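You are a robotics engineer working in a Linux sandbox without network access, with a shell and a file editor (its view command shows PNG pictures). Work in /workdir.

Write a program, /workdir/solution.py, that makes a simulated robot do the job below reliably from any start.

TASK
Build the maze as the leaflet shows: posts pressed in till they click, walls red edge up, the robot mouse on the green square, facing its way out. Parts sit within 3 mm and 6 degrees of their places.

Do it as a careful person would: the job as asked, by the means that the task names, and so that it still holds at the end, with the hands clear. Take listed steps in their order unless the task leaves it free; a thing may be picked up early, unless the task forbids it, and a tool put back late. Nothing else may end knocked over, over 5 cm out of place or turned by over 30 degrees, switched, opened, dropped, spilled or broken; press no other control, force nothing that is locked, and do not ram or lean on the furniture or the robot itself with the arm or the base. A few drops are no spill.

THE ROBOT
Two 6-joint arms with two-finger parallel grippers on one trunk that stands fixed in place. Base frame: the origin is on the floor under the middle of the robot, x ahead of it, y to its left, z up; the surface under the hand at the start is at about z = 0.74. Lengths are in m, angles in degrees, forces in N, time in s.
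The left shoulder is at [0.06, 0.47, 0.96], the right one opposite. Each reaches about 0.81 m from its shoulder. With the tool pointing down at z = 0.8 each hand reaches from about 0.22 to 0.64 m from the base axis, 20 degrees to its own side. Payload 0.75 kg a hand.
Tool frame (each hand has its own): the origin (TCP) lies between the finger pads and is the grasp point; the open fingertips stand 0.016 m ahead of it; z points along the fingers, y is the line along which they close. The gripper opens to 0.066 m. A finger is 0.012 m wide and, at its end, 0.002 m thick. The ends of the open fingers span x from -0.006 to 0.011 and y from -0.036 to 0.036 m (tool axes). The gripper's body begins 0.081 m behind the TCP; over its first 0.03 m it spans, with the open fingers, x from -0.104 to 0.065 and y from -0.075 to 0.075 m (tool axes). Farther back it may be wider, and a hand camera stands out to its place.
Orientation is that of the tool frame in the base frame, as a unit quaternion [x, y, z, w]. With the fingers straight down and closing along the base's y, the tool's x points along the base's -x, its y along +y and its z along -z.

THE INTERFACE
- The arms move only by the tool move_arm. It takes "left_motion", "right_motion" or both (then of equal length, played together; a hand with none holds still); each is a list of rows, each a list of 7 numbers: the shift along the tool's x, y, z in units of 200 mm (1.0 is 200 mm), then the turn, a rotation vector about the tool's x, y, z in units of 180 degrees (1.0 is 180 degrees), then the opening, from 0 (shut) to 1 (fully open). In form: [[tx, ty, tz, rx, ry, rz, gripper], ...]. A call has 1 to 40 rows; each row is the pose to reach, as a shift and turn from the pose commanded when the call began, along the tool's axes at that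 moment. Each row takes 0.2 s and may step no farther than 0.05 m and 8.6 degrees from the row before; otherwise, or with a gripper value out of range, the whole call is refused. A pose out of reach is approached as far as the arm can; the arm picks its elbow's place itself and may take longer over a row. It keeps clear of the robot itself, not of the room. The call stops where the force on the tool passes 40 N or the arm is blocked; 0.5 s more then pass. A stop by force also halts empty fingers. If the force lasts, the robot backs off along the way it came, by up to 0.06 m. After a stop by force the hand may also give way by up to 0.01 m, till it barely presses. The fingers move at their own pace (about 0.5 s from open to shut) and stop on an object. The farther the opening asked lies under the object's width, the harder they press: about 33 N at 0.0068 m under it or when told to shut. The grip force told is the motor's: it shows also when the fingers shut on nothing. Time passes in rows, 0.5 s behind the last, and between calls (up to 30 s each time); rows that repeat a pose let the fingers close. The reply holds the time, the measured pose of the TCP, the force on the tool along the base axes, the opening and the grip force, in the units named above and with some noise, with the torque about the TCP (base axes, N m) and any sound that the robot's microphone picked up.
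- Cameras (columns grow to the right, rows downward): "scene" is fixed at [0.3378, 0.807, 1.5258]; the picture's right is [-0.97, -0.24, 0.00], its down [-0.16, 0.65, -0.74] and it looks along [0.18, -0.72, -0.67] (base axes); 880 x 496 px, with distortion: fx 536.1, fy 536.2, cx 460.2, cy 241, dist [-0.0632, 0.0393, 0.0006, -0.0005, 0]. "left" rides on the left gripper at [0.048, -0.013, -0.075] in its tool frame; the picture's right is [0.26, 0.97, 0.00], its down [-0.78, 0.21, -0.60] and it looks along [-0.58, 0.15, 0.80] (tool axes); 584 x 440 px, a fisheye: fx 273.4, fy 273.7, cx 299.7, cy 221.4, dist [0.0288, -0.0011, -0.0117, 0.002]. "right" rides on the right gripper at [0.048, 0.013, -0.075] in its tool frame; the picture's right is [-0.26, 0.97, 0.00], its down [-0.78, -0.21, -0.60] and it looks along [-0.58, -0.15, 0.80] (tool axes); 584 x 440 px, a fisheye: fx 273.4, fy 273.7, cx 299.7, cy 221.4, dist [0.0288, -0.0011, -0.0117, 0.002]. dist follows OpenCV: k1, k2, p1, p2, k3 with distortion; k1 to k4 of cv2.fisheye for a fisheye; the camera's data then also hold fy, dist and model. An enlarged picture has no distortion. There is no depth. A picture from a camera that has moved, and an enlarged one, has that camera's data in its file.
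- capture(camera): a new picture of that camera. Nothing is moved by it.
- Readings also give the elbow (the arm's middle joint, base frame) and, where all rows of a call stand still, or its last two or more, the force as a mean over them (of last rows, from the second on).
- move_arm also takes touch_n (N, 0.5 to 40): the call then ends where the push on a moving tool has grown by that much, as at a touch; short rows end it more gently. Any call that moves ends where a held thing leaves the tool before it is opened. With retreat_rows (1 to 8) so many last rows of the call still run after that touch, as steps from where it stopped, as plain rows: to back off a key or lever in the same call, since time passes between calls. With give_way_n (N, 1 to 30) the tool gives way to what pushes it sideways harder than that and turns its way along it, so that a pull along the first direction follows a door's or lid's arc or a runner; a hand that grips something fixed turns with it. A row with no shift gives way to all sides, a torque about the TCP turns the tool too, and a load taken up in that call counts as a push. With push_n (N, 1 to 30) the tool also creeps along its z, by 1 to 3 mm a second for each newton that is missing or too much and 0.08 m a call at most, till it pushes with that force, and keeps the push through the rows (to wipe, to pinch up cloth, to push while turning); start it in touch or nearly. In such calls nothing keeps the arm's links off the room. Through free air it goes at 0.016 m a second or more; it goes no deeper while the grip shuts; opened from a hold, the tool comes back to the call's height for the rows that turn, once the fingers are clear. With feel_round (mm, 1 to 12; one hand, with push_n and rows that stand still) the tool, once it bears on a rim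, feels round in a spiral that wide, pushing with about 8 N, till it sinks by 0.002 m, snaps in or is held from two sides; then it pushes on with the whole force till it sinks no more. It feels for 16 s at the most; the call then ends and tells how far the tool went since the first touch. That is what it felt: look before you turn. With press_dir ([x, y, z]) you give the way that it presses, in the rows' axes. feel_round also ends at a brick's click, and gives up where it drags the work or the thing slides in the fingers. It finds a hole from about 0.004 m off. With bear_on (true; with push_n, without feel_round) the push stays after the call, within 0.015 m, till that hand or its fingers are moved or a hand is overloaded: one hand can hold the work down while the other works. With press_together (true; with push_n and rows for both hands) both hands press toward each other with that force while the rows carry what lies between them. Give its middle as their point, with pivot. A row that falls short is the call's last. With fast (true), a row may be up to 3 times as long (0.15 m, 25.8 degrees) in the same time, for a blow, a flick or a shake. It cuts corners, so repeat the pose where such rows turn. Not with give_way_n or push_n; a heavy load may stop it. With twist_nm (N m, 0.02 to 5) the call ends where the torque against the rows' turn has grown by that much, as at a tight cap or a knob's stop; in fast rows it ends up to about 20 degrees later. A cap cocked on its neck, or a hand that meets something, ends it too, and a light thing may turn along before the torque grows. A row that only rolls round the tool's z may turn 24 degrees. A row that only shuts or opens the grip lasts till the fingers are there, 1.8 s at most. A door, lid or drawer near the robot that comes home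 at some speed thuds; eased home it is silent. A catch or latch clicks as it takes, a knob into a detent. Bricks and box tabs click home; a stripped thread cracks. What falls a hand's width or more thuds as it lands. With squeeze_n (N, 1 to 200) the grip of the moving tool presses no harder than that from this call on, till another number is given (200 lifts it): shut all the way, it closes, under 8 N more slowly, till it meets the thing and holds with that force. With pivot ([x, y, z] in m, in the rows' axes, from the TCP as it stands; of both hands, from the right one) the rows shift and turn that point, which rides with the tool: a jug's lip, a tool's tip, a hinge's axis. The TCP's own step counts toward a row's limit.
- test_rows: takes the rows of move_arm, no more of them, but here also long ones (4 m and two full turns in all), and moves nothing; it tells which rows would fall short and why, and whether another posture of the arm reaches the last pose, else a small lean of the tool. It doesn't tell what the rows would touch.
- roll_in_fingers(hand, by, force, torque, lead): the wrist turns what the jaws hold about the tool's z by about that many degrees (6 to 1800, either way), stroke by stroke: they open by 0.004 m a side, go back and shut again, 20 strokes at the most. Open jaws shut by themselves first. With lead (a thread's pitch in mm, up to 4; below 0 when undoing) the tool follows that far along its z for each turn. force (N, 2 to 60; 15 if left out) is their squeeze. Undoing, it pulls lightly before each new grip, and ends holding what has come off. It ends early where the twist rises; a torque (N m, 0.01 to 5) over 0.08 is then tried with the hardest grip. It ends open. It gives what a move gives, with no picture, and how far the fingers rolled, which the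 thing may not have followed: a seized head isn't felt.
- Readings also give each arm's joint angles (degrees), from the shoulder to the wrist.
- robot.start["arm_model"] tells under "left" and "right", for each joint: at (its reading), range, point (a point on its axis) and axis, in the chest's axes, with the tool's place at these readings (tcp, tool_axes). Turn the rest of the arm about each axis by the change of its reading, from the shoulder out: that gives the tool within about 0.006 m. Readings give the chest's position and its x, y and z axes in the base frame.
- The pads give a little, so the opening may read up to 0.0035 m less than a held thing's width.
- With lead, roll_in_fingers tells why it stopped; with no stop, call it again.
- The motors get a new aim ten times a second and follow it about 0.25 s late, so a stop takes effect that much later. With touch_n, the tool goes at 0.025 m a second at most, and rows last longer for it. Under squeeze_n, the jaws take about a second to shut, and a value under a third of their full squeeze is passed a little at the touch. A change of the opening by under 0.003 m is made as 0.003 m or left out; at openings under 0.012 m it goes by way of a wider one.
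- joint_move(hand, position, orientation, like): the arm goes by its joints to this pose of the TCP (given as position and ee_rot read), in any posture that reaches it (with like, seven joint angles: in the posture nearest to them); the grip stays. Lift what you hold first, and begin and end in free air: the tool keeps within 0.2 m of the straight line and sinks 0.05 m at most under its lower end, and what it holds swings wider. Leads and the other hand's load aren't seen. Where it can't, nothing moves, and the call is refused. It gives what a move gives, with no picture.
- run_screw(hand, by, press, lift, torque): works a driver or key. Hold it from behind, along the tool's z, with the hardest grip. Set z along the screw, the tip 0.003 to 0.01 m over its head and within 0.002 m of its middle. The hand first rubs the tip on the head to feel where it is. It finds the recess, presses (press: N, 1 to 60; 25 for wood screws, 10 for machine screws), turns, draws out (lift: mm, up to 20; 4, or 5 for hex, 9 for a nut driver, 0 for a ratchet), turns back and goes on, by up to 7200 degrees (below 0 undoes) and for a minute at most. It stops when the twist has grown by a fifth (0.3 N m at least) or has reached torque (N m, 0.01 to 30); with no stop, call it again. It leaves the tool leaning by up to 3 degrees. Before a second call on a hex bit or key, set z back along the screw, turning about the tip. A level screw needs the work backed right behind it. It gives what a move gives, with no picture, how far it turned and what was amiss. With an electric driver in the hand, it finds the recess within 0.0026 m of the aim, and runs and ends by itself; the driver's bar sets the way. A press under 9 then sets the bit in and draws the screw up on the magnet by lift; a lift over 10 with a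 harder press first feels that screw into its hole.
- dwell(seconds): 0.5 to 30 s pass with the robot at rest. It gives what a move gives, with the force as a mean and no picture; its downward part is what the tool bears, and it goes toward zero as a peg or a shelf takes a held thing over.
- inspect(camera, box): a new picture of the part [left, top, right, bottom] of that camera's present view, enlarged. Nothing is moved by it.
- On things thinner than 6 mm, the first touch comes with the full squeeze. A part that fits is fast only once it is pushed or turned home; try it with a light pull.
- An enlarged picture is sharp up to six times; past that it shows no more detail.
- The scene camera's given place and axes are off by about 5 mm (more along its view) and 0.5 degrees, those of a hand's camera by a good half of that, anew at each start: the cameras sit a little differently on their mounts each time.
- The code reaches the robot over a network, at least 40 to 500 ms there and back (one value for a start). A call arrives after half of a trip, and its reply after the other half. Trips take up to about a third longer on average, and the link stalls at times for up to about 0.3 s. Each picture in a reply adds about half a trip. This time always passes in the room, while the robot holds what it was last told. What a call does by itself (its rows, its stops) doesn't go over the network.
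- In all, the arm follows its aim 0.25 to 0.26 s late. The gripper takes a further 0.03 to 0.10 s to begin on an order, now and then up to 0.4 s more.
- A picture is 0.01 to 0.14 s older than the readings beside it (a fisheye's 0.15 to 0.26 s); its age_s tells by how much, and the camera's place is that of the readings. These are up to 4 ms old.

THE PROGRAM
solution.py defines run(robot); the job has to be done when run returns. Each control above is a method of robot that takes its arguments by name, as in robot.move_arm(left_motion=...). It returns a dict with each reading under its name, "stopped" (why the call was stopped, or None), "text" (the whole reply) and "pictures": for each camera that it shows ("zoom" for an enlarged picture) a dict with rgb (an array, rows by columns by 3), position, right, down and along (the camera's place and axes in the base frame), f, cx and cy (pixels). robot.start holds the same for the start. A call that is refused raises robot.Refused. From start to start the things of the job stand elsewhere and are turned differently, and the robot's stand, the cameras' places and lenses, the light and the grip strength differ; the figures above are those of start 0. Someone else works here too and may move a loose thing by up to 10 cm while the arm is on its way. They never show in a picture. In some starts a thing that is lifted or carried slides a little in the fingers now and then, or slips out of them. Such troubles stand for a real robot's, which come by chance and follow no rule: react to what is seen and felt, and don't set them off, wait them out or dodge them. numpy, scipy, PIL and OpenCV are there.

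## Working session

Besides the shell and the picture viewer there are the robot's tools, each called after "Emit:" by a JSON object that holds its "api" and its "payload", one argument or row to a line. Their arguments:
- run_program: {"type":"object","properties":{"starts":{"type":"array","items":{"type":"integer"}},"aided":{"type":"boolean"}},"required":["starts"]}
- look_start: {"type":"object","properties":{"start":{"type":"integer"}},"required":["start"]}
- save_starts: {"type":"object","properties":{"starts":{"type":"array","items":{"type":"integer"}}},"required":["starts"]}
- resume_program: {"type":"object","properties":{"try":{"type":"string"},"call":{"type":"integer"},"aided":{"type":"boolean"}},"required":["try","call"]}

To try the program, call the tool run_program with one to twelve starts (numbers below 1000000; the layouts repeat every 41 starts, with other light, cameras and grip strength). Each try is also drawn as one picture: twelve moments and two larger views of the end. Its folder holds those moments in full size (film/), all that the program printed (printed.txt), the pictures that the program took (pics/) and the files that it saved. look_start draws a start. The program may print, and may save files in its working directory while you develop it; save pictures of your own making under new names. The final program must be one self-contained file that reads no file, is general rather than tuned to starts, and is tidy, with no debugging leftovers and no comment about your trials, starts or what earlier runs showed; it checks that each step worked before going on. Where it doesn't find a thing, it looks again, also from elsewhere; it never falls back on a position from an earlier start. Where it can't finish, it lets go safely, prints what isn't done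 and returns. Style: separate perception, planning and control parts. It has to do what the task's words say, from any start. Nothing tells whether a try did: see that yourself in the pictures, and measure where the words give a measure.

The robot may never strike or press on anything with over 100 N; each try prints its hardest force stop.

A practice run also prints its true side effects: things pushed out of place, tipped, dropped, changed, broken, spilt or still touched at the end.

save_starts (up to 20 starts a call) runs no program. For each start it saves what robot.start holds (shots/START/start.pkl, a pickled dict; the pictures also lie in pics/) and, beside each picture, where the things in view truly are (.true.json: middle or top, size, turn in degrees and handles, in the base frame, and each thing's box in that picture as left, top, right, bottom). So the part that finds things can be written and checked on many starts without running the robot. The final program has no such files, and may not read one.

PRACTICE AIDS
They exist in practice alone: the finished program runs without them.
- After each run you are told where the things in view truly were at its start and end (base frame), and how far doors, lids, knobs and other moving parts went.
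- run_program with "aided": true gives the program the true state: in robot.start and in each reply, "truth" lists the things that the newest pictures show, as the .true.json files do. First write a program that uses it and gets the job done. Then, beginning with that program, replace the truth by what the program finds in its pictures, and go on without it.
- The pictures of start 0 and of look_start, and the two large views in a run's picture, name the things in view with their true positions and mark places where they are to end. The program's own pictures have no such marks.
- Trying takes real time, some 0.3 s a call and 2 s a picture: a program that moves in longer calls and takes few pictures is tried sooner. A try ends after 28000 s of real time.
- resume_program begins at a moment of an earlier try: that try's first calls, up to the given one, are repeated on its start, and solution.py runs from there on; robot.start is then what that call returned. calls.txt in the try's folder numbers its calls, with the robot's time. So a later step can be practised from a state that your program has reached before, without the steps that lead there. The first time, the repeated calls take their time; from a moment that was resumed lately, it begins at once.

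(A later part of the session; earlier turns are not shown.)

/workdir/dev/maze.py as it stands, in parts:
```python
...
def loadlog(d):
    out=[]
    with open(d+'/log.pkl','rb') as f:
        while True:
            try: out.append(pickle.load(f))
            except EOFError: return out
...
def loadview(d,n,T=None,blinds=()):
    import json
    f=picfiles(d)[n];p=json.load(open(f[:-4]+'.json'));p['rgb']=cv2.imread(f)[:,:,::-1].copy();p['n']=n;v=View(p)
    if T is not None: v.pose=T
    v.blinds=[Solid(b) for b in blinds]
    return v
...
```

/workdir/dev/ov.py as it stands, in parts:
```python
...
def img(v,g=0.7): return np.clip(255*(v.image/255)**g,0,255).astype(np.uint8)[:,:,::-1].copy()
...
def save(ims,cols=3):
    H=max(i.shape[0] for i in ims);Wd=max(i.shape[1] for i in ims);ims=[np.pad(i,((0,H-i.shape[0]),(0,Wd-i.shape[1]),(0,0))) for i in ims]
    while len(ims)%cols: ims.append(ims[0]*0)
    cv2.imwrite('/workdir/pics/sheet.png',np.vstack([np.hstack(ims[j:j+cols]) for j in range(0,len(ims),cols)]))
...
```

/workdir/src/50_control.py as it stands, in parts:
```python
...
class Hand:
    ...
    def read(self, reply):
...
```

Emit:
{"api": "run_program", "payload": {
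  "starts": [2,5,44,45,48,56,60,87,89,96,13,47],
  "aided": true
}}

```text
start 2: the program ran to its end; ended at 97 s after 75 calls; force stops 0; side effects: none; picture: runs/050_start2/film.png
truly, at the start (base frame, m): maze wall middle [0.354, -0.282, 0.76], turned -108.0 degrees; maze wall middle [0.367, -0.184, 0.76], turned -71.0 degrees; maze wall middle [0.541, -0.272, 0.76], turned -82.0 degrees; maze wall middle [0.598, -0.297, 0.76], turned -96.0 degrees; maze wall middle [0.649, -0.286, 0.76], turned -90.0 degrees; maze wall middle [0.686, -0.32, 0.76], turned -88.0 degrees; goal beacon middle [0.645, 0.265, 0.77], turned 90.0 degrees; robot mouse middle [0.743, 0.363, 0.756], turned -64.0 degrees; maze post middle [0.455, 0.325, 0.768], turned -90.0 degrees; maze post middle [0.505, 0.325, 0.768], turned -90.0 degrees; maze post middle [0.555, 0.325, 0.768], turned -90.0 degrees; maze post middle [0.455, 0.275, 0.768], turned -90.0 degrees; maze post middle [0.505, 0.275, 0.768], turned -90.0 degrees; maze post middle [0.555, 0.275, 0.768], turned -90.0 degrees
truly, at the end (base frame, m): maze wall middle [0.354, -0.282, 0.76], turned -108.0 degrees; maze wall middle [0.367, -0.184, 0.76], turned -71.0 degrees; maze wall middle [0.541, -0.272, 0.76], turned -82.0 degrees; maze wall middle [0.598, -0.297, 0.76], turned -96.0 degrees; maze wall middle [0.649, -0.286, 0.76], turned -90.0 degrees; maze wall middle [0.686, -0.32, 0.76], turned -88.0 degrees; goal beacon middle [0.645, 0.265, 0.77], turned 90.0 degrees; robot mouse middle [0.743, 0.363, 0.756], turned -64.0 degrees; maze post middle [0.455, 0.325, 0.768], turned -90.0 degrees; maze post middle [0.455, 0.275, 0.768], turned -90.0 degrees

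start 5: the program ran to its end; ended at 97 s after 75 calls; force stops 0; side effects: none; picture: runs/050_start5/film.png
truly, at the start (base frame, m): maze wall middle [0.34, -0.266, 0.76], turned -101.0 degrees; maze wall middle [0.452, -0.272, 0.76], turned -78.0 degrees; maze wall middle [0.544, -0.289, 0.76], turned -78.0 degrees; maze wall middle [0.493, -0.338, 0.76], turned -84.0 degrees; maze wall middle [0.601, -0.277, 0.76], turned -122.0 degrees; maze wall middle [0.754, -0.232, 0.76], turned -116.0 degrees; goal beacon middle [0.645, 0.265, 0.77], turned 90.0 degrees; robot mouse middle [0.635, 0.354, 0.756], turned -54.0 degrees; maze post middle [0.455, 0.325, 0.768], turned -90.0 degrees; maze post middle [0.505, 0.325, 0.768], turned -90.0 degrees; maze post middle [0.555, 0.325, 0.768], turned -90.0 degrees; maze post middle [0.455, 0.275, 0.768], turned -90.0 degrees; maze post middle [0.505, 0.275, 0.768], turned -90.0 degrees; maze post middle [0.555, 0.275, 0.768], turned -90.0 degrees
truly, at the end (base frame, m): maze wall middle [0.34, -0.266, 0.76], turned -101.0 degrees; maze wall middle [0.452, -0.272, 0.76], turned -78.0 degrees; maze wall middle [0.544, -0.289, 0.76], turned -78.0 degrees; maze wall middle [0.493, -0.338, 0.76], turned -84.0 degrees; maze wall middle [0.601, -0.277, 0.76], turned -122.0 degrees; maze wall middle [0.754, -0.232, 0.76], turned -116.0 degrees; goal beacon middle [0.645, 0.265, 0.77], turned 90.0 degrees; robot mouse middle [0.635, 0.354, 0.756], turned -54.0 degrees; maze post middle [0.455, 0.325, 0.768], turned -90.0 degrees; maze post middle [0.455, 0.275, 0.768], turned -90.0 degrees

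start 44: the program ran to its end; ended at 114 s after 75 calls; force stops 0; side effects: none; picture: runs/050_start44/film.png
truly, at the start (base frame, m): maze wall middle [0.409, -0.309, 0.76], turned -123.0 degrees; maze wall middle [0.377, -0.2, 0.76], turned -66.0 degrees; maze wall middle [0.493, -0.262, 0.76], turned -73.0 degrees; maze wall middle [0.554, -0.338, 0.76], turned -123.0 degrees; maze wall middle [0.76, -0.287, 0.76], turned -107.0 degrees; maze wall middle [0.647, -0.291, 0.76], turned -88.0 degrees; goal beacon middle [0.645, 0.265, 0.77], turned 90.0 degrees; robot mouse middle [0.716, 0.357, 0.756], turned -88.0 degrees; maze post middle [0.455, 0.325, 0.768], turned -90.0 degrees; maze post middle [0.505, 0.325, 0.768], turned -90.0 degrees; maze post middle [0.555, 0.325, 0.768], turned -90.0 degrees; maze post middle [0.455, 0.275, 0.768], turned -90.0 degrees; maze post middle [0.505, 0.275, 0.768], turned -90.0 degrees; maze post middle [0.555, 0.275, 0.768], turned -90.0 degrees
truly, at the end (base frame, m): maze wall middle [0.409, -0.309, 0.76], turned -123.0 degrees; maze wall middle [0.377, -0.2, 0.76], turned -66.0 degrees; maze wall middle [0.493, -0.262, 0.76], turned -73.0 degrees; maze wall middle [0.554, -0.338, 0.76], turned -123.0 degrees; maze wall middle [0.76, -0.287, 0.76], turned -107.0 degrees; maze wall middle [0.647, -0.291, 0.76], turned -88.0 degrees; goal beacon middle [0.645, 0.265, 0.77], turned 90.0 degrees; robot mouse middle [0.716, 0.357, 0.756], turned -88.0 degrees; maze post middle [0.455, 0.325, 0.768], turned -90.0 degrees; maze post middle [0.505, 0.325, 0.768], turned -90.0 degrees; maze post middle [0.555, 0.325, 0.768], turned -90.0 degrees; maze post middle [0.455, 0.275, 0.768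], turned -90.0 degrees; maze post middle [0.505, 0.275, 0.768], turned -90.0 degrees; maze post middle [0.555, 0.275, 0.768], turned -90.0 degrees

start 45: the program ran to its end; ended at 91 s after 75 calls; force stops 0; side effects: none; picture: runs/050_start45/film.png
truly, at the start (base frame, m): maze wall middle [0.334, -0.236, 0.76], turned -69.0 degrees; maze wall middle [0.473, -0.325, 0.76], turned -71.0 degrees; maze wall middle [0.422, -0.268, 0.76], turned -102.0 degrees; maze wall middle [0.565, -0.279, 0.76], turned -120.0 degrees; maze wall middle [0.634, -0.335, 0.76], turned -75.0 degrees; maze wall middle [0.713, -0.316, 0.76], turned -94.0 degrees; goal beacon middle [0.645, 0.265, 0.77], turned 90.0 degrees; robot mouse middle [0.541, 0.415, 0.756], turned -87.0 degrees; maze post middle [0.455, 0.325, 0.768], turned -90.0 degrees; maze post middle [0.505, 0.325, 0.768], turned -90.0 degrees; maze post middle [0.555, 0.325, 0.768], turned -90.0 degrees; maze post middle [0.455, 0.275, 0.768], turned -90.0 degrees; maze post middle [0.505, 0.275, 0.768], turned -90.0 degrees; maze post middle [0.555, 0.275, 0.768], turned -90.0 degrees
truly, at the end (base frame, m): maze wall middle [0.334, -0.236, 0.76], turned -69.0 degrees; maze wall middle [0.473, -0.325, 0.76], turned -71.0 degrees; maze wall middle [0.422, -0.268, 0.76], turned -102.0 degrees; maze wall middle [0.565, -0.279, 0.76], turned -120.0 degrees; maze wall middle [0.634, -0.335, 0.76], turned -75.0 degrees; maze wall middle [0.713, -0.316, 0.76], turned -94.0 degrees; goal beacon middle [0.645, 0.265, 0.77], turned 90.0 degrees; robot mouse middle [0.541, 0.415, 0.756], turned -87.0 degrees; maze post middle [0.455, 0.325, 0.768], turned -90.0 degrees; maze post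 middle [0.505, 0.325, 0.768], turned -90.0 degrees; maze post middle [0.555, 0.325, 0.768], turned -90.0 degrees; maze post middle [0.455, 0.275, 0.768], turned -90.0 degrees; maze post middle [0.505, 0.275, 0.768], turned -90.0 degrees; maze post middle [0.555, 0.275, 0.768], turned -90.0 degrees

start 48: the program ran to its end; ended at 104 s after 75 calls; force stops 0; side effects: none; picture: runs/050_start48/film.png
truly, at the start (base frame, m): maze wall middle [0.337, -0.291, 0.76], turned -88.0 degrees; maze wall middle [0.408, -0.26, 0.76], turned -99.0 degrees; maze wall middle [0.524, -0.337, 0.76], turned -69.0 degrees; maze wall middle [0.579, -0.342, 0.76], turned -106.0 degrees; maze wall middle [0.647, -0.278, 0.76], turned -94.0 degrees; maze wall middle [0.685, -0.261, 0.76], turned -83.0 degrees; goal beacon middle [0.645, 0.265, 0.77], turned 90.0 degrees; robot mouse middle [0.731, 0.248, 0.756], turned -38.0 degrees; maze post middle [0.455, 0.325, 0.768], turned -90.0 degrees; maze post middle [0.505, 0.325, 0.768], turned -90.0 degrees; maze post middle [0.555, 0.325, 0.768], turned -90.0 degrees; maze post middle [0.455, 0.275, 0.768], turned -90.0 degrees; maze post middle [0.505, 0.275, 0.768], turned -90.0 degrees; maze post middle [0.555, 0.275, 0.768], turned -90.0 degrees; leaflet middle [0.823, -0.111, 0.873], turned -91.0 degrees
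truly, at the end (base frame, m): maze wall middle [0.337, -0.291, 0.76], turned -88.0 degrees; maze wall middle [0.408, -0.26, 0.76], turned -99.0 degrees; maze wall middle [0.524, -0.337, 0.76], turned -69.0 degrees; maze wall middle [0.579, -0.342, 0.76], turned -106.0 degrees; maze wall middle [0.647, -0.278, 0.76], turned -94.0 degrees; maze wall middle [0.685, -0.261, 0.76], turned -83.0 degrees; goal beacon middle [0.645, 0.265, 0.77], turned 90.0 degrees; robot mouse middle [0.731, 0.248, 0.756], turned -38.0 degrees; maze post middle [0.455, 0.325, 0.768], turned -90.0 degrees; leaflet middle [0.823, -0.111, 0.873], turned -91.0 degrees

start 56: the program ran to its end; ended at 100 s after 75 calls; force stops 0; side effects: none; picture: runs/050_start56/film.png
truly, at the start (base frame, m): maze wall middle [0.344, -0.178, 0.76], turned -68.0 degrees; maze wall middle [0.421, -0.316, 0.76], turned -83.0 degrees; maze wall middle [0.495, -0.331, 0.76], turned -109.0 degrees; maze wall middle [0.588, -0.346, 0.76], turned -99.0 degrees; maze wall middle [0.637, -0.305, 0.76], turned -86.0 degrees; maze wall middle [0.719, -0.32, 0.76], turned -86.0 degrees; goal beacon middle [0.645, 0.265, 0.77], turned 90.0 degrees; robot mouse middle [0.768, 0.274, 0.756], turned -62.0 degrees; maze post middle [0.455, 0.325, 0.768], turned -90.0 degrees; maze post middle [0.505, 0.325, 0.768], turned -90.0 degrees; maze post middle [0.555, 0.325, 0.768], turned -90.0 degrees; maze post middle [0.455, 0.275, 0.768], turned -90.0 degrees; maze post middle [0.505, 0.275, 0.768], turned -90.0 degrees; maze post middle [0.555, 0.275, 0.768], turned -90.0 degrees
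truly, at the end (base frame, m): maze wall middle [0.344, -0.178, 0.76], turned -68.0 degrees; maze wall middle [0.421, -0.316, 0.76], turned -83.0 degrees; maze wall middle [0.495, -0.331, 0.76], turned -109.0 degrees; maze wall middle [0.588, -0.346, 0.76], turned -99.0 degrees; maze wall middle [0.637, -0.305, 0.76], turned -86.0 degrees; maze wall middle [0.719, -0.32, 0.76], turned -86.0 degrees; goal beacon middle [0.645, 0.265, 0.77], turned 90.0 degrees; robot mouse middle [0.768, 0.274, 0.756], turned -62.0 degrees; maze post middle [0.455, 0.325, 0.768], turned -90.0 degrees; maze post middle [0.505, 0.325, 0.768], turned -90.0 degrees; maze post middle [0.555, 0.325, 0.768], turned -90.0 degrees; maze post middle [0.455, 0.275, 0.768], turned -90.0 degrees; maze post middle [0.505, 0.275, 0.768], turned -90.0 degrees

start 60: the program ran to its end; ended at 127 s after 75 calls; force stops 0; side effects: none; picture: runs/050_start60/film.png
truly, at the start (base frame, m): maze wall middle [0.407, -0.276, 0.76], turned -107.0 degrees; maze wall middle [0.499, -0.313, 0.76], turned -99.0 degrees; maze wall middle [0.549, -0.269, 0.76], turned -97.0 degrees; maze wall middle [0.59, -0.323, 0.76], turned -93.0 degrees; maze wall middle [0.637, -0.343, 0.76], turned -79.0 degrees; maze wall middle [0.685, -0.268, 0.76], turned -94.0 degrees; goal beacon middle [0.645, 0.265, 0.77], turned 90.0 degrees; robot mouse middle [0.731, 0.302, 0.756], turned -70.0 degrees; maze post middle [0.455, 0.325, 0.768], turned -90.0 degrees; maze post middle [0.505, 0.325, 0.768], turned -90.0 degrees; maze post middle [0.555, 0.325, 0.768], turned -90.0 degrees; maze post middle [0.455, 0.275, 0.768], turned -90.0 degrees; maze post middle [0.505, 0.275, 0.768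], turned -90.0 degrees; maze post middle [0.555, 0.275, 0.768], turned -90.0 degrees
truly, at the end (base frame, m): maze wall middle [0.407, -0.276, 0.76], turned -107.0 degrees; maze wall middle [0.499, -0.313, 0.76], turned -99.0 degrees; maze wall middle [0.549, -0.269, 0.76], turned -97.0 degrees; maze wall middle [0.59, -0.323, 0.76], turned -93.0 degrees; maze wall middle [0.637, -0.343, 0.76], turned -79.0 degrees; maze wall middle [0.685, -0.268, 0.76], turned -94.0 degrees; goal beacon middle [0.645, 0.265, 0.77], turned 90.0 degrees; robot mouse middle [0.731, 0.302, 0.756], turned -70.0 degrees; maze post middle [0.455, 0.325, 0.768], turned -90.0 degrees; maze post middle [0.505, 0.325, 0.768], turned -90.0 degrees; maze post middle [0.555, 0.325, 0.768], turned -90.0 degrees; maze post middle [0.455, 0.275, 0.768], turned -90.0 degrees; maze post middle [0.505, 0.275, 0.768], turned -90.0 degrees; maze post middle [0.555, 0.275, 0.768], turned -90.0 degrees

start 87: the program ran to its end; ended at 93 s after 75 calls; force stops 0; side effects: none; picture: runs/050_start87/film.png
truly, at the start (base frame, m): maze wall middle [0.34, -0.266, 0.76], turned -101.0 degrees; maze wall middle [0.452, -0.272, 0.76], turned -78.0 degrees; maze wall middle [0.544, -0.289, 0.76], turned -78.0 degrees; maze wall middle [0.493, -0.338, 0.76], turned -84.0 degrees; maze wall middle [0.601, -0.277, 0.76], turned -122.0 degrees; maze wall middle [0.754, -0.232, 0.76], turned -116.0 degrees; goal beacon middle [0.645, 0.265, 0.77], turned 90.0 degrees; robot mouse middle [0.635, 0.354, 0.756], turned -54.0 degrees; maze post middle [0.455, 0.325, 0.768], turned -90.0 degrees; maze post middle [0.505, 0.325, 0.768], turned -90.0 degrees; maze post middle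 [0.555, 0.325, 0.768], turned -90.0 degrees; maze post middle [0.455, 0.275, 0.768], turned -90.0 degrees; maze post middle [0.505, 0.275, 0.768], turned -90.0 degrees; maze post middle [0.555, 0.275, 0.768], turned -90.0 degrees
truly, at the end (base frame, m): maze wall middle [0.34, -0.266, 0.76], turned -101.0 degrees; maze wall middle [0.452, -0.272, 0.76], turned -78.0 degrees; maze wall middle [0.544, -0.289, 0.76], turned -78.0 degrees; maze wall middle [0.493, -0.338, 0.76], turned -84.0 degrees; maze wall middle [0.601, -0.277, 0.76], turned -122.0 degrees; maze wall middle [0.754, -0.232, 0.76], turned -116.0 degrees; goal beacon middle [0.645, 0.265, 0.77], turned 90.0 degrees; robot mouse middle [0.635, 0.354, 0.756], turned -54.0 degrees; maze post middle [0.455, 0.325, 0.768], turned -90.0 degrees; maze post middle [0.505, 0.325, 0.768], turned -90.0 degrees; maze post middle [0.455, 0.275, 0.768], turned -90.0 degrees

start 89: the program ran to its end; ended at 107 s after 75 calls; force stops 0; side effects: none; picture: runs/050_start89/film.png
truly, at the start (base frame, m): maze wall middle [0.337, -0.291, 0.76], turned -88.0 degrees; maze wall middle [0.407, -0.26, 0.76], turned -99.0 degrees; maze wall middle [0.524, -0.338, 0.76], turned -69.0 degrees; maze wall middle [0.579, -0.342, 0.76], turned -106.0 degrees; maze wall middle [0.647, -0.278, 0.76], turned -94.0 degrees; maze wall middle [0.685, -0.262, 0.76], turned -83.0 degrees; goal beacon middle [0.645, 0.265, 0.77], turned 90.0 degrees; robot mouse middle [0.731, 0.247, 0.756], turned -38.0 degrees; maze post middle [0.455, 0.325, 0.768], turned -90.0 degrees; maze post middle [0.505, 0.325, 0.768], turned -90.0 degrees; maze post middle [0.555, 0.325, 0.768], turned -90.0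 degrees; maze post middle [0.455, 0.275, 0.768], turned -90.0 degrees; maze post middle [0.505, 0.275, 0.768], turned -90.0 degrees; maze post middle [0.555, 0.275, 0.768], turned -90.0 degrees
truly, at the end (base frame, m): maze wall middle [0.337, -0.291, 0.76], turned -88.0 degrees; maze wall middle [0.407, -0.26, 0.76], turned -99.0 degrees; maze wall middle [0.524, -0.338, 0.76], turned -69.0 degrees; maze wall middle [0.579, -0.342, 0.76], turned -106.0 degrees; maze wall middle [0.647, -0.278, 0.76], turned -94.0 degrees; maze wall middle [0.685, -0.262, 0.76], turned -83.0 degrees; goal beacon middle [0.645, 0.265, 0.77], turned 90.0 degrees; robot mouse middle [0.731, 0.247, 0.756], turned -38.0 degrees; maze post middle [0.455, 0.325, 0.768], turned -90.0 degrees; maze post middle [0.505, 0.325, 0.768], turned -90.0 degrees; maze post middle [0.555, 0.325, 0.768], turned -90.0 degrees; maze post middle [0.455, 0.275, 0.768], turned -90.0 degrees; maze post middle [0.505, 0.275, 0.768], turned -90.0 degrees; maze post middle [0.555, 0.275, 0.768], turned -90.0 degrees; leaflet middle [0.823, -0.112, 0.873], turned -91.0 degrees

start 96: the program ran to its end; ended at 129 s after 75 calls; force stops 0; side effects: none; picture: runs/050_start96/film.png
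truly, at the start (base frame, m): maze wall middle [0.389, -0.177, 0.76], turned -71.0 degrees; maze wall middle [0.401, -0.297, 0.76], turned -66.0 degrees; maze wall middle [0.538, -0.324, 0.76], turned -67.0 degrees; maze wall middle [0.583, -0.285, 0.76], turned -91.0 degrees; maze wall middle [0.635, -0.295, 0.76], turned -96.0 degrees; maze wall middle [0.726, -0.324, 0.76], turned -106.0 degrees; goal beacon middle [0.645, 0.265, 0.77], turned 90.0 degrees; robot mouse middle [0.769, 0.261, 0.756], turned -69.0 degrees; maze post middle [0.455, 0.325, 0.768], turned -90.0 degrees; maze post middle [0.505, 0.325, 0.768], turned -90.0 degrees; maze post middle [0.555, 0.325, 0.768], turned -90.0 degrees; maze post middle [0.455, 0.275, 0.768], turned -90.0 degrees; maze post middle [0.505, 0.275, 0.768], turned -90.0 degrees; maze post middle [0.555, 0.275, 0.768], turned -90.0 degrees
truly, at the end (base frame, m): maze wall middle [0.389, -0.177, 0.76], turned -71.0 degrees; maze wall middle [0.401, -0.297, 0.76], turned -66.0 degrees; maze wall middle [0.538, -0.324, 0.76], turned -67.0 degrees; maze wall middle [0.583, -0.285, 0.76], turned -91.0 degrees; maze wall middle [0.635, -0.295, 0.76], turned -96.0 degrees; maze wall middle [0.726, -0.324, 0.76], turned -106.0 degrees; goal beacon middle [0.645, 0.265, 0.77], turned 90.0 degrees; robot mouse middle [0.769, 0.261, 0.756], turned -69.0 degrees; maze post middle [0.455, 0.325, 0.768], turned -90.0 degrees; maze post middle [0.505, 0.325, 0.768], turned -90.0 degrees; maze post middle [0.555, 0.325, 0.768], turned -90.0 degrees; maze post middle [0.455, 0.275, 0.768], turned -90.0 degrees; maze post middle [0.505, 0.275, 0.768], turned -90.0 degrees; maze post middle [0.555, 0.275, 0.768], turned -90.0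 degrees

start 13: the program ran to its end; ended at 119 s after 75 calls; force stops 0; side effects: none; picture: runs/050_start13/film.png
truly, at the start (base frame, m): maze wall middle [0.378, -0.312, 0.76], turned -110.0 degrees; maze wall middle [0.443, -0.263, 0.76], turned -106.0 degrees; maze wall middle [0.544, -0.285, 0.76], turned -77.0 degrees; maze wall middle [0.595, -0.343, 0.76], turned -89.0 degrees; maze wall middle [0.642, -0.323, 0.76], turned -99.0 degrees; maze wall middle [0.749, -0.227, 0.76], turned -97.0 degrees; goal beacon middle [0.645, 0.265, 0.77], turned 90.0 degrees; robot mouse middle [0.689, 0.342, 0.756], turned -79.0 degrees; maze post middle [0.455, 0.325, 0.768], turned -90.0 degrees; maze post middle [0.505, 0.325, 0.768], turned -90.0 degrees; maze post middle [0.555, 0.325, 0.768], turned -90.0 degrees; maze post middle [0.455, 0.275, 0.768], turned -90.0 degrees; maze post middle [0.505, 0.275, 0.768], turned -90.0 degrees; maze post middle [0.555, 0.275, 0.768], turned -90.0 degrees
truly, at the end (base frame, m): maze wall middle [0.378, -0.312, 0.76], turned -110.0 degrees; maze wall middle [0.443, -0.263, 0.76], turned -106.0 degrees; maze wall middle [0.544, -0.285, 0.76], turned -77.0 degrees; maze wall middle [0.595, -0.343, 0.76], turned -89.0 degrees; maze wall middle [0.642, -0.323, 0.76], turned -99.0 degrees; maze wall middle [0.749, -0.227, 0.76], turned -97.0 degrees; goal beacon middle [0.645, 0.265, 0.77], turned 90.0 degrees; robot mouse middle [0.689, 0.342, 0.756], turned -79.0 degrees; maze post middle [0.455, 0.325, 0.768], turned -90.0 degrees; maze post middle [0.505, 0.325, 0.768], turned -90.0 degrees; maze post middle [0.555, 0.325, 0.768], turned -90.0 degrees; maze post middle [0.455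, 0.275, 0.768], turned -90.0 degrees; maze post middle [0.505, 0.275, 0.768], turned -90.0 degrees; maze post middle [0.555, 0.275, 0.768], turned -90.0 degrees

start 47: the program ran to its end; ended at 120 s after 75 calls; force stops 0; side effects: none; picture: runs/050_start47/film.png
truly, at the start (base frame, m): maze wall middle [0.354, -0.186, 0.76], turned -112.0 degrees; maze wall middle [0.443, -0.275, 0.76], turned -69.0 degrees; maze wall middle [0.51, -0.263, 0.76], turned -61.0 degrees; maze wall middle [0.57, -0.292, 0.76], turned -80.0 degrees; maze wall middle [0.731, -0.244, 0.76], turned -120.0 degrees; maze wall middle [0.69, -0.343, 0.76], turned -71.0 degrees; goal beacon middle [0.645, 0.265, 0.77], turned 90.0 degrees; robot mouse middle [0.644, 0.385, 0.756], turned -103.0 degrees; maze post middle [0.455, 0.325, 0.768], turned -90.0 degrees; maze post middle [0.505, 0.325, 0.768], turned -90.0 degrees; maze post middle [0.555, 0.325, 0.768], turned -90.0 degrees; maze post middle [0.455, 0.275, 0.768], turned -90.0 degrees; maze post middle [0.505, 0.275, 0.768], turned -90.0 degrees; maze post middle [0.555, 0.275, 0.768], turned -90.0 degrees
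truly, at the end (base frame, m): maze wall middle [0.354, -0.186, 0.76], turned -112.0 degrees; maze wall middle [0.443, -0.275, 0.76], turned -69.0 degrees; maze wall middle [0.51, -0.263, 0.76], turned -61.0 degrees; maze wall middle [0.57, -0.292, 0.76], turned -80.0 degrees; maze wall middle [0.731, -0.244, 0.76], turned -120.0 degrees; maze wall middle [0.69, -0.343, 0.76], turned -71.0 degrees; goal beacon middle [0.645, 0.265, 0.77], turned 90.0 degrees; robot mouse middle [0.644, 0.385, 0.756], turned -103.0 degrees; maze post middle [0.455, 0.325, 0.768], turned -90.0 degrees; maze post middle [0.505, 0.325, 0.768], turned -90.0 degrees; maze post middle [0.555, 0.325, 0.768], turned -90.0 degrees; maze post middle [0.455, 0.275, 0.768], turned -90.0 degrees; maze post middle [0.505, 0.275, 0.768], turned -90.0 degrees; maze post middle [0.555, 0.275, 0.768], turned -90.0 degrees
```

```bash
cd /workdir; for d in runs/050_*; do echo $d $(grep -h "first" $d/trace.txt | cut -d' ' -f4-) $(grep "cal " $d/trace.txt | awk '{printf "%.2f ",$4/$5}' | tr ' ' '\n' | sort -n | head -2); done; grep -h calib runs/050_start5/trace.txt runs/050_start47/trace.txt; cat > dev/g4.py <<'E'
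exec(open('/workdir/dev/ov.py').read())
def surveys(d):
    out=[]
    for rec in loadlog(d):
        if rec[0]=='keep' and rec[1]=='survey':
            vd,point,truth=rec[2];out.append((loadview(d,vd['pic'],vd['pose'],vd['blinds']),point,truth))
    return out
if __name__=='__main__':
    ims=[]
    for s in (5,45,56):
        S=surveys(f'/workdir/runs/050_start{s}')
        ims+=[cv2.resize(img(S[k][0],1),(480,480),interpolation=cv2.INTER_AREA) for k in(0,1,2,4)]
    print(S[0][0].image.shape,S[0][0].lens.focal)
    save(ims,4)
E
cd dev; python3 g4.py
```

```text
runs/050_start13 (711, 840) (728, 836) 0.81 0.85
runs/050_start2 (710, 832) (723, 821) 0.85 0.85
runs/050_start44 (711, 822) (741, 858) 0.81 0.85
runs/050_start45 (688, 840) (647, 797) 0.65 0.80
runs/050_start47 (655, 808) (621, 774) 0.79 0.81
runs/050_start48 (715, 826) (720, 831) 0.84 0.87
runs/050_start5 (656, 838) (640, 830) 0.77 0.79
runs/050_start56 (657, 812) (599, 799) 0.82 0.84
runs/050_start60 (671, 844) (716, 825) 0.81 0.85
runs/050_start87 (697, 832) (709, 839) 0.81 0.85
runs/050_start89 (697, 819) (717, 831) 0.84 0.86
runs/050_start96 (648, 826) (653, 805) 0.81 0.82
[31 p19] calib [-0.21 -0.04 -0.02  4.11 -2.24 -8.42] [-0.18 -1.39 -0.78] [-0.26  0.33  0.36] [559.08 -12.67 750.76] [ 0.14 -0.04 -1.31]
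[61 p38] calib [ 0.13 -0.07  0.14  1.59  0.92  6.18] [0.47 1.12 2.21] [0.35 0.13 0.17] [550.82   6.09 751.53] [-0.07 -0.05  0.5 ]
[31 p19] calib [-0.04  0.02  0.27  1.55  2.15 -1.26] [ 1.47  1.18 -5.02] [0.06 0.31 0.23] [548.54  -5.04 751.53] [-0.11  0.11 -0.38]
[61 p38] calib [ 0.04  0.27  0.1  -7.68 -0.39  1.28] [ 0.77 -2.2   5.84] [0.02 0.14 0.11] [578.88 -25.38 753.41] [ 0.42  0.34 -2.43]
(584, 584, 3) [362.3 362.3]
```

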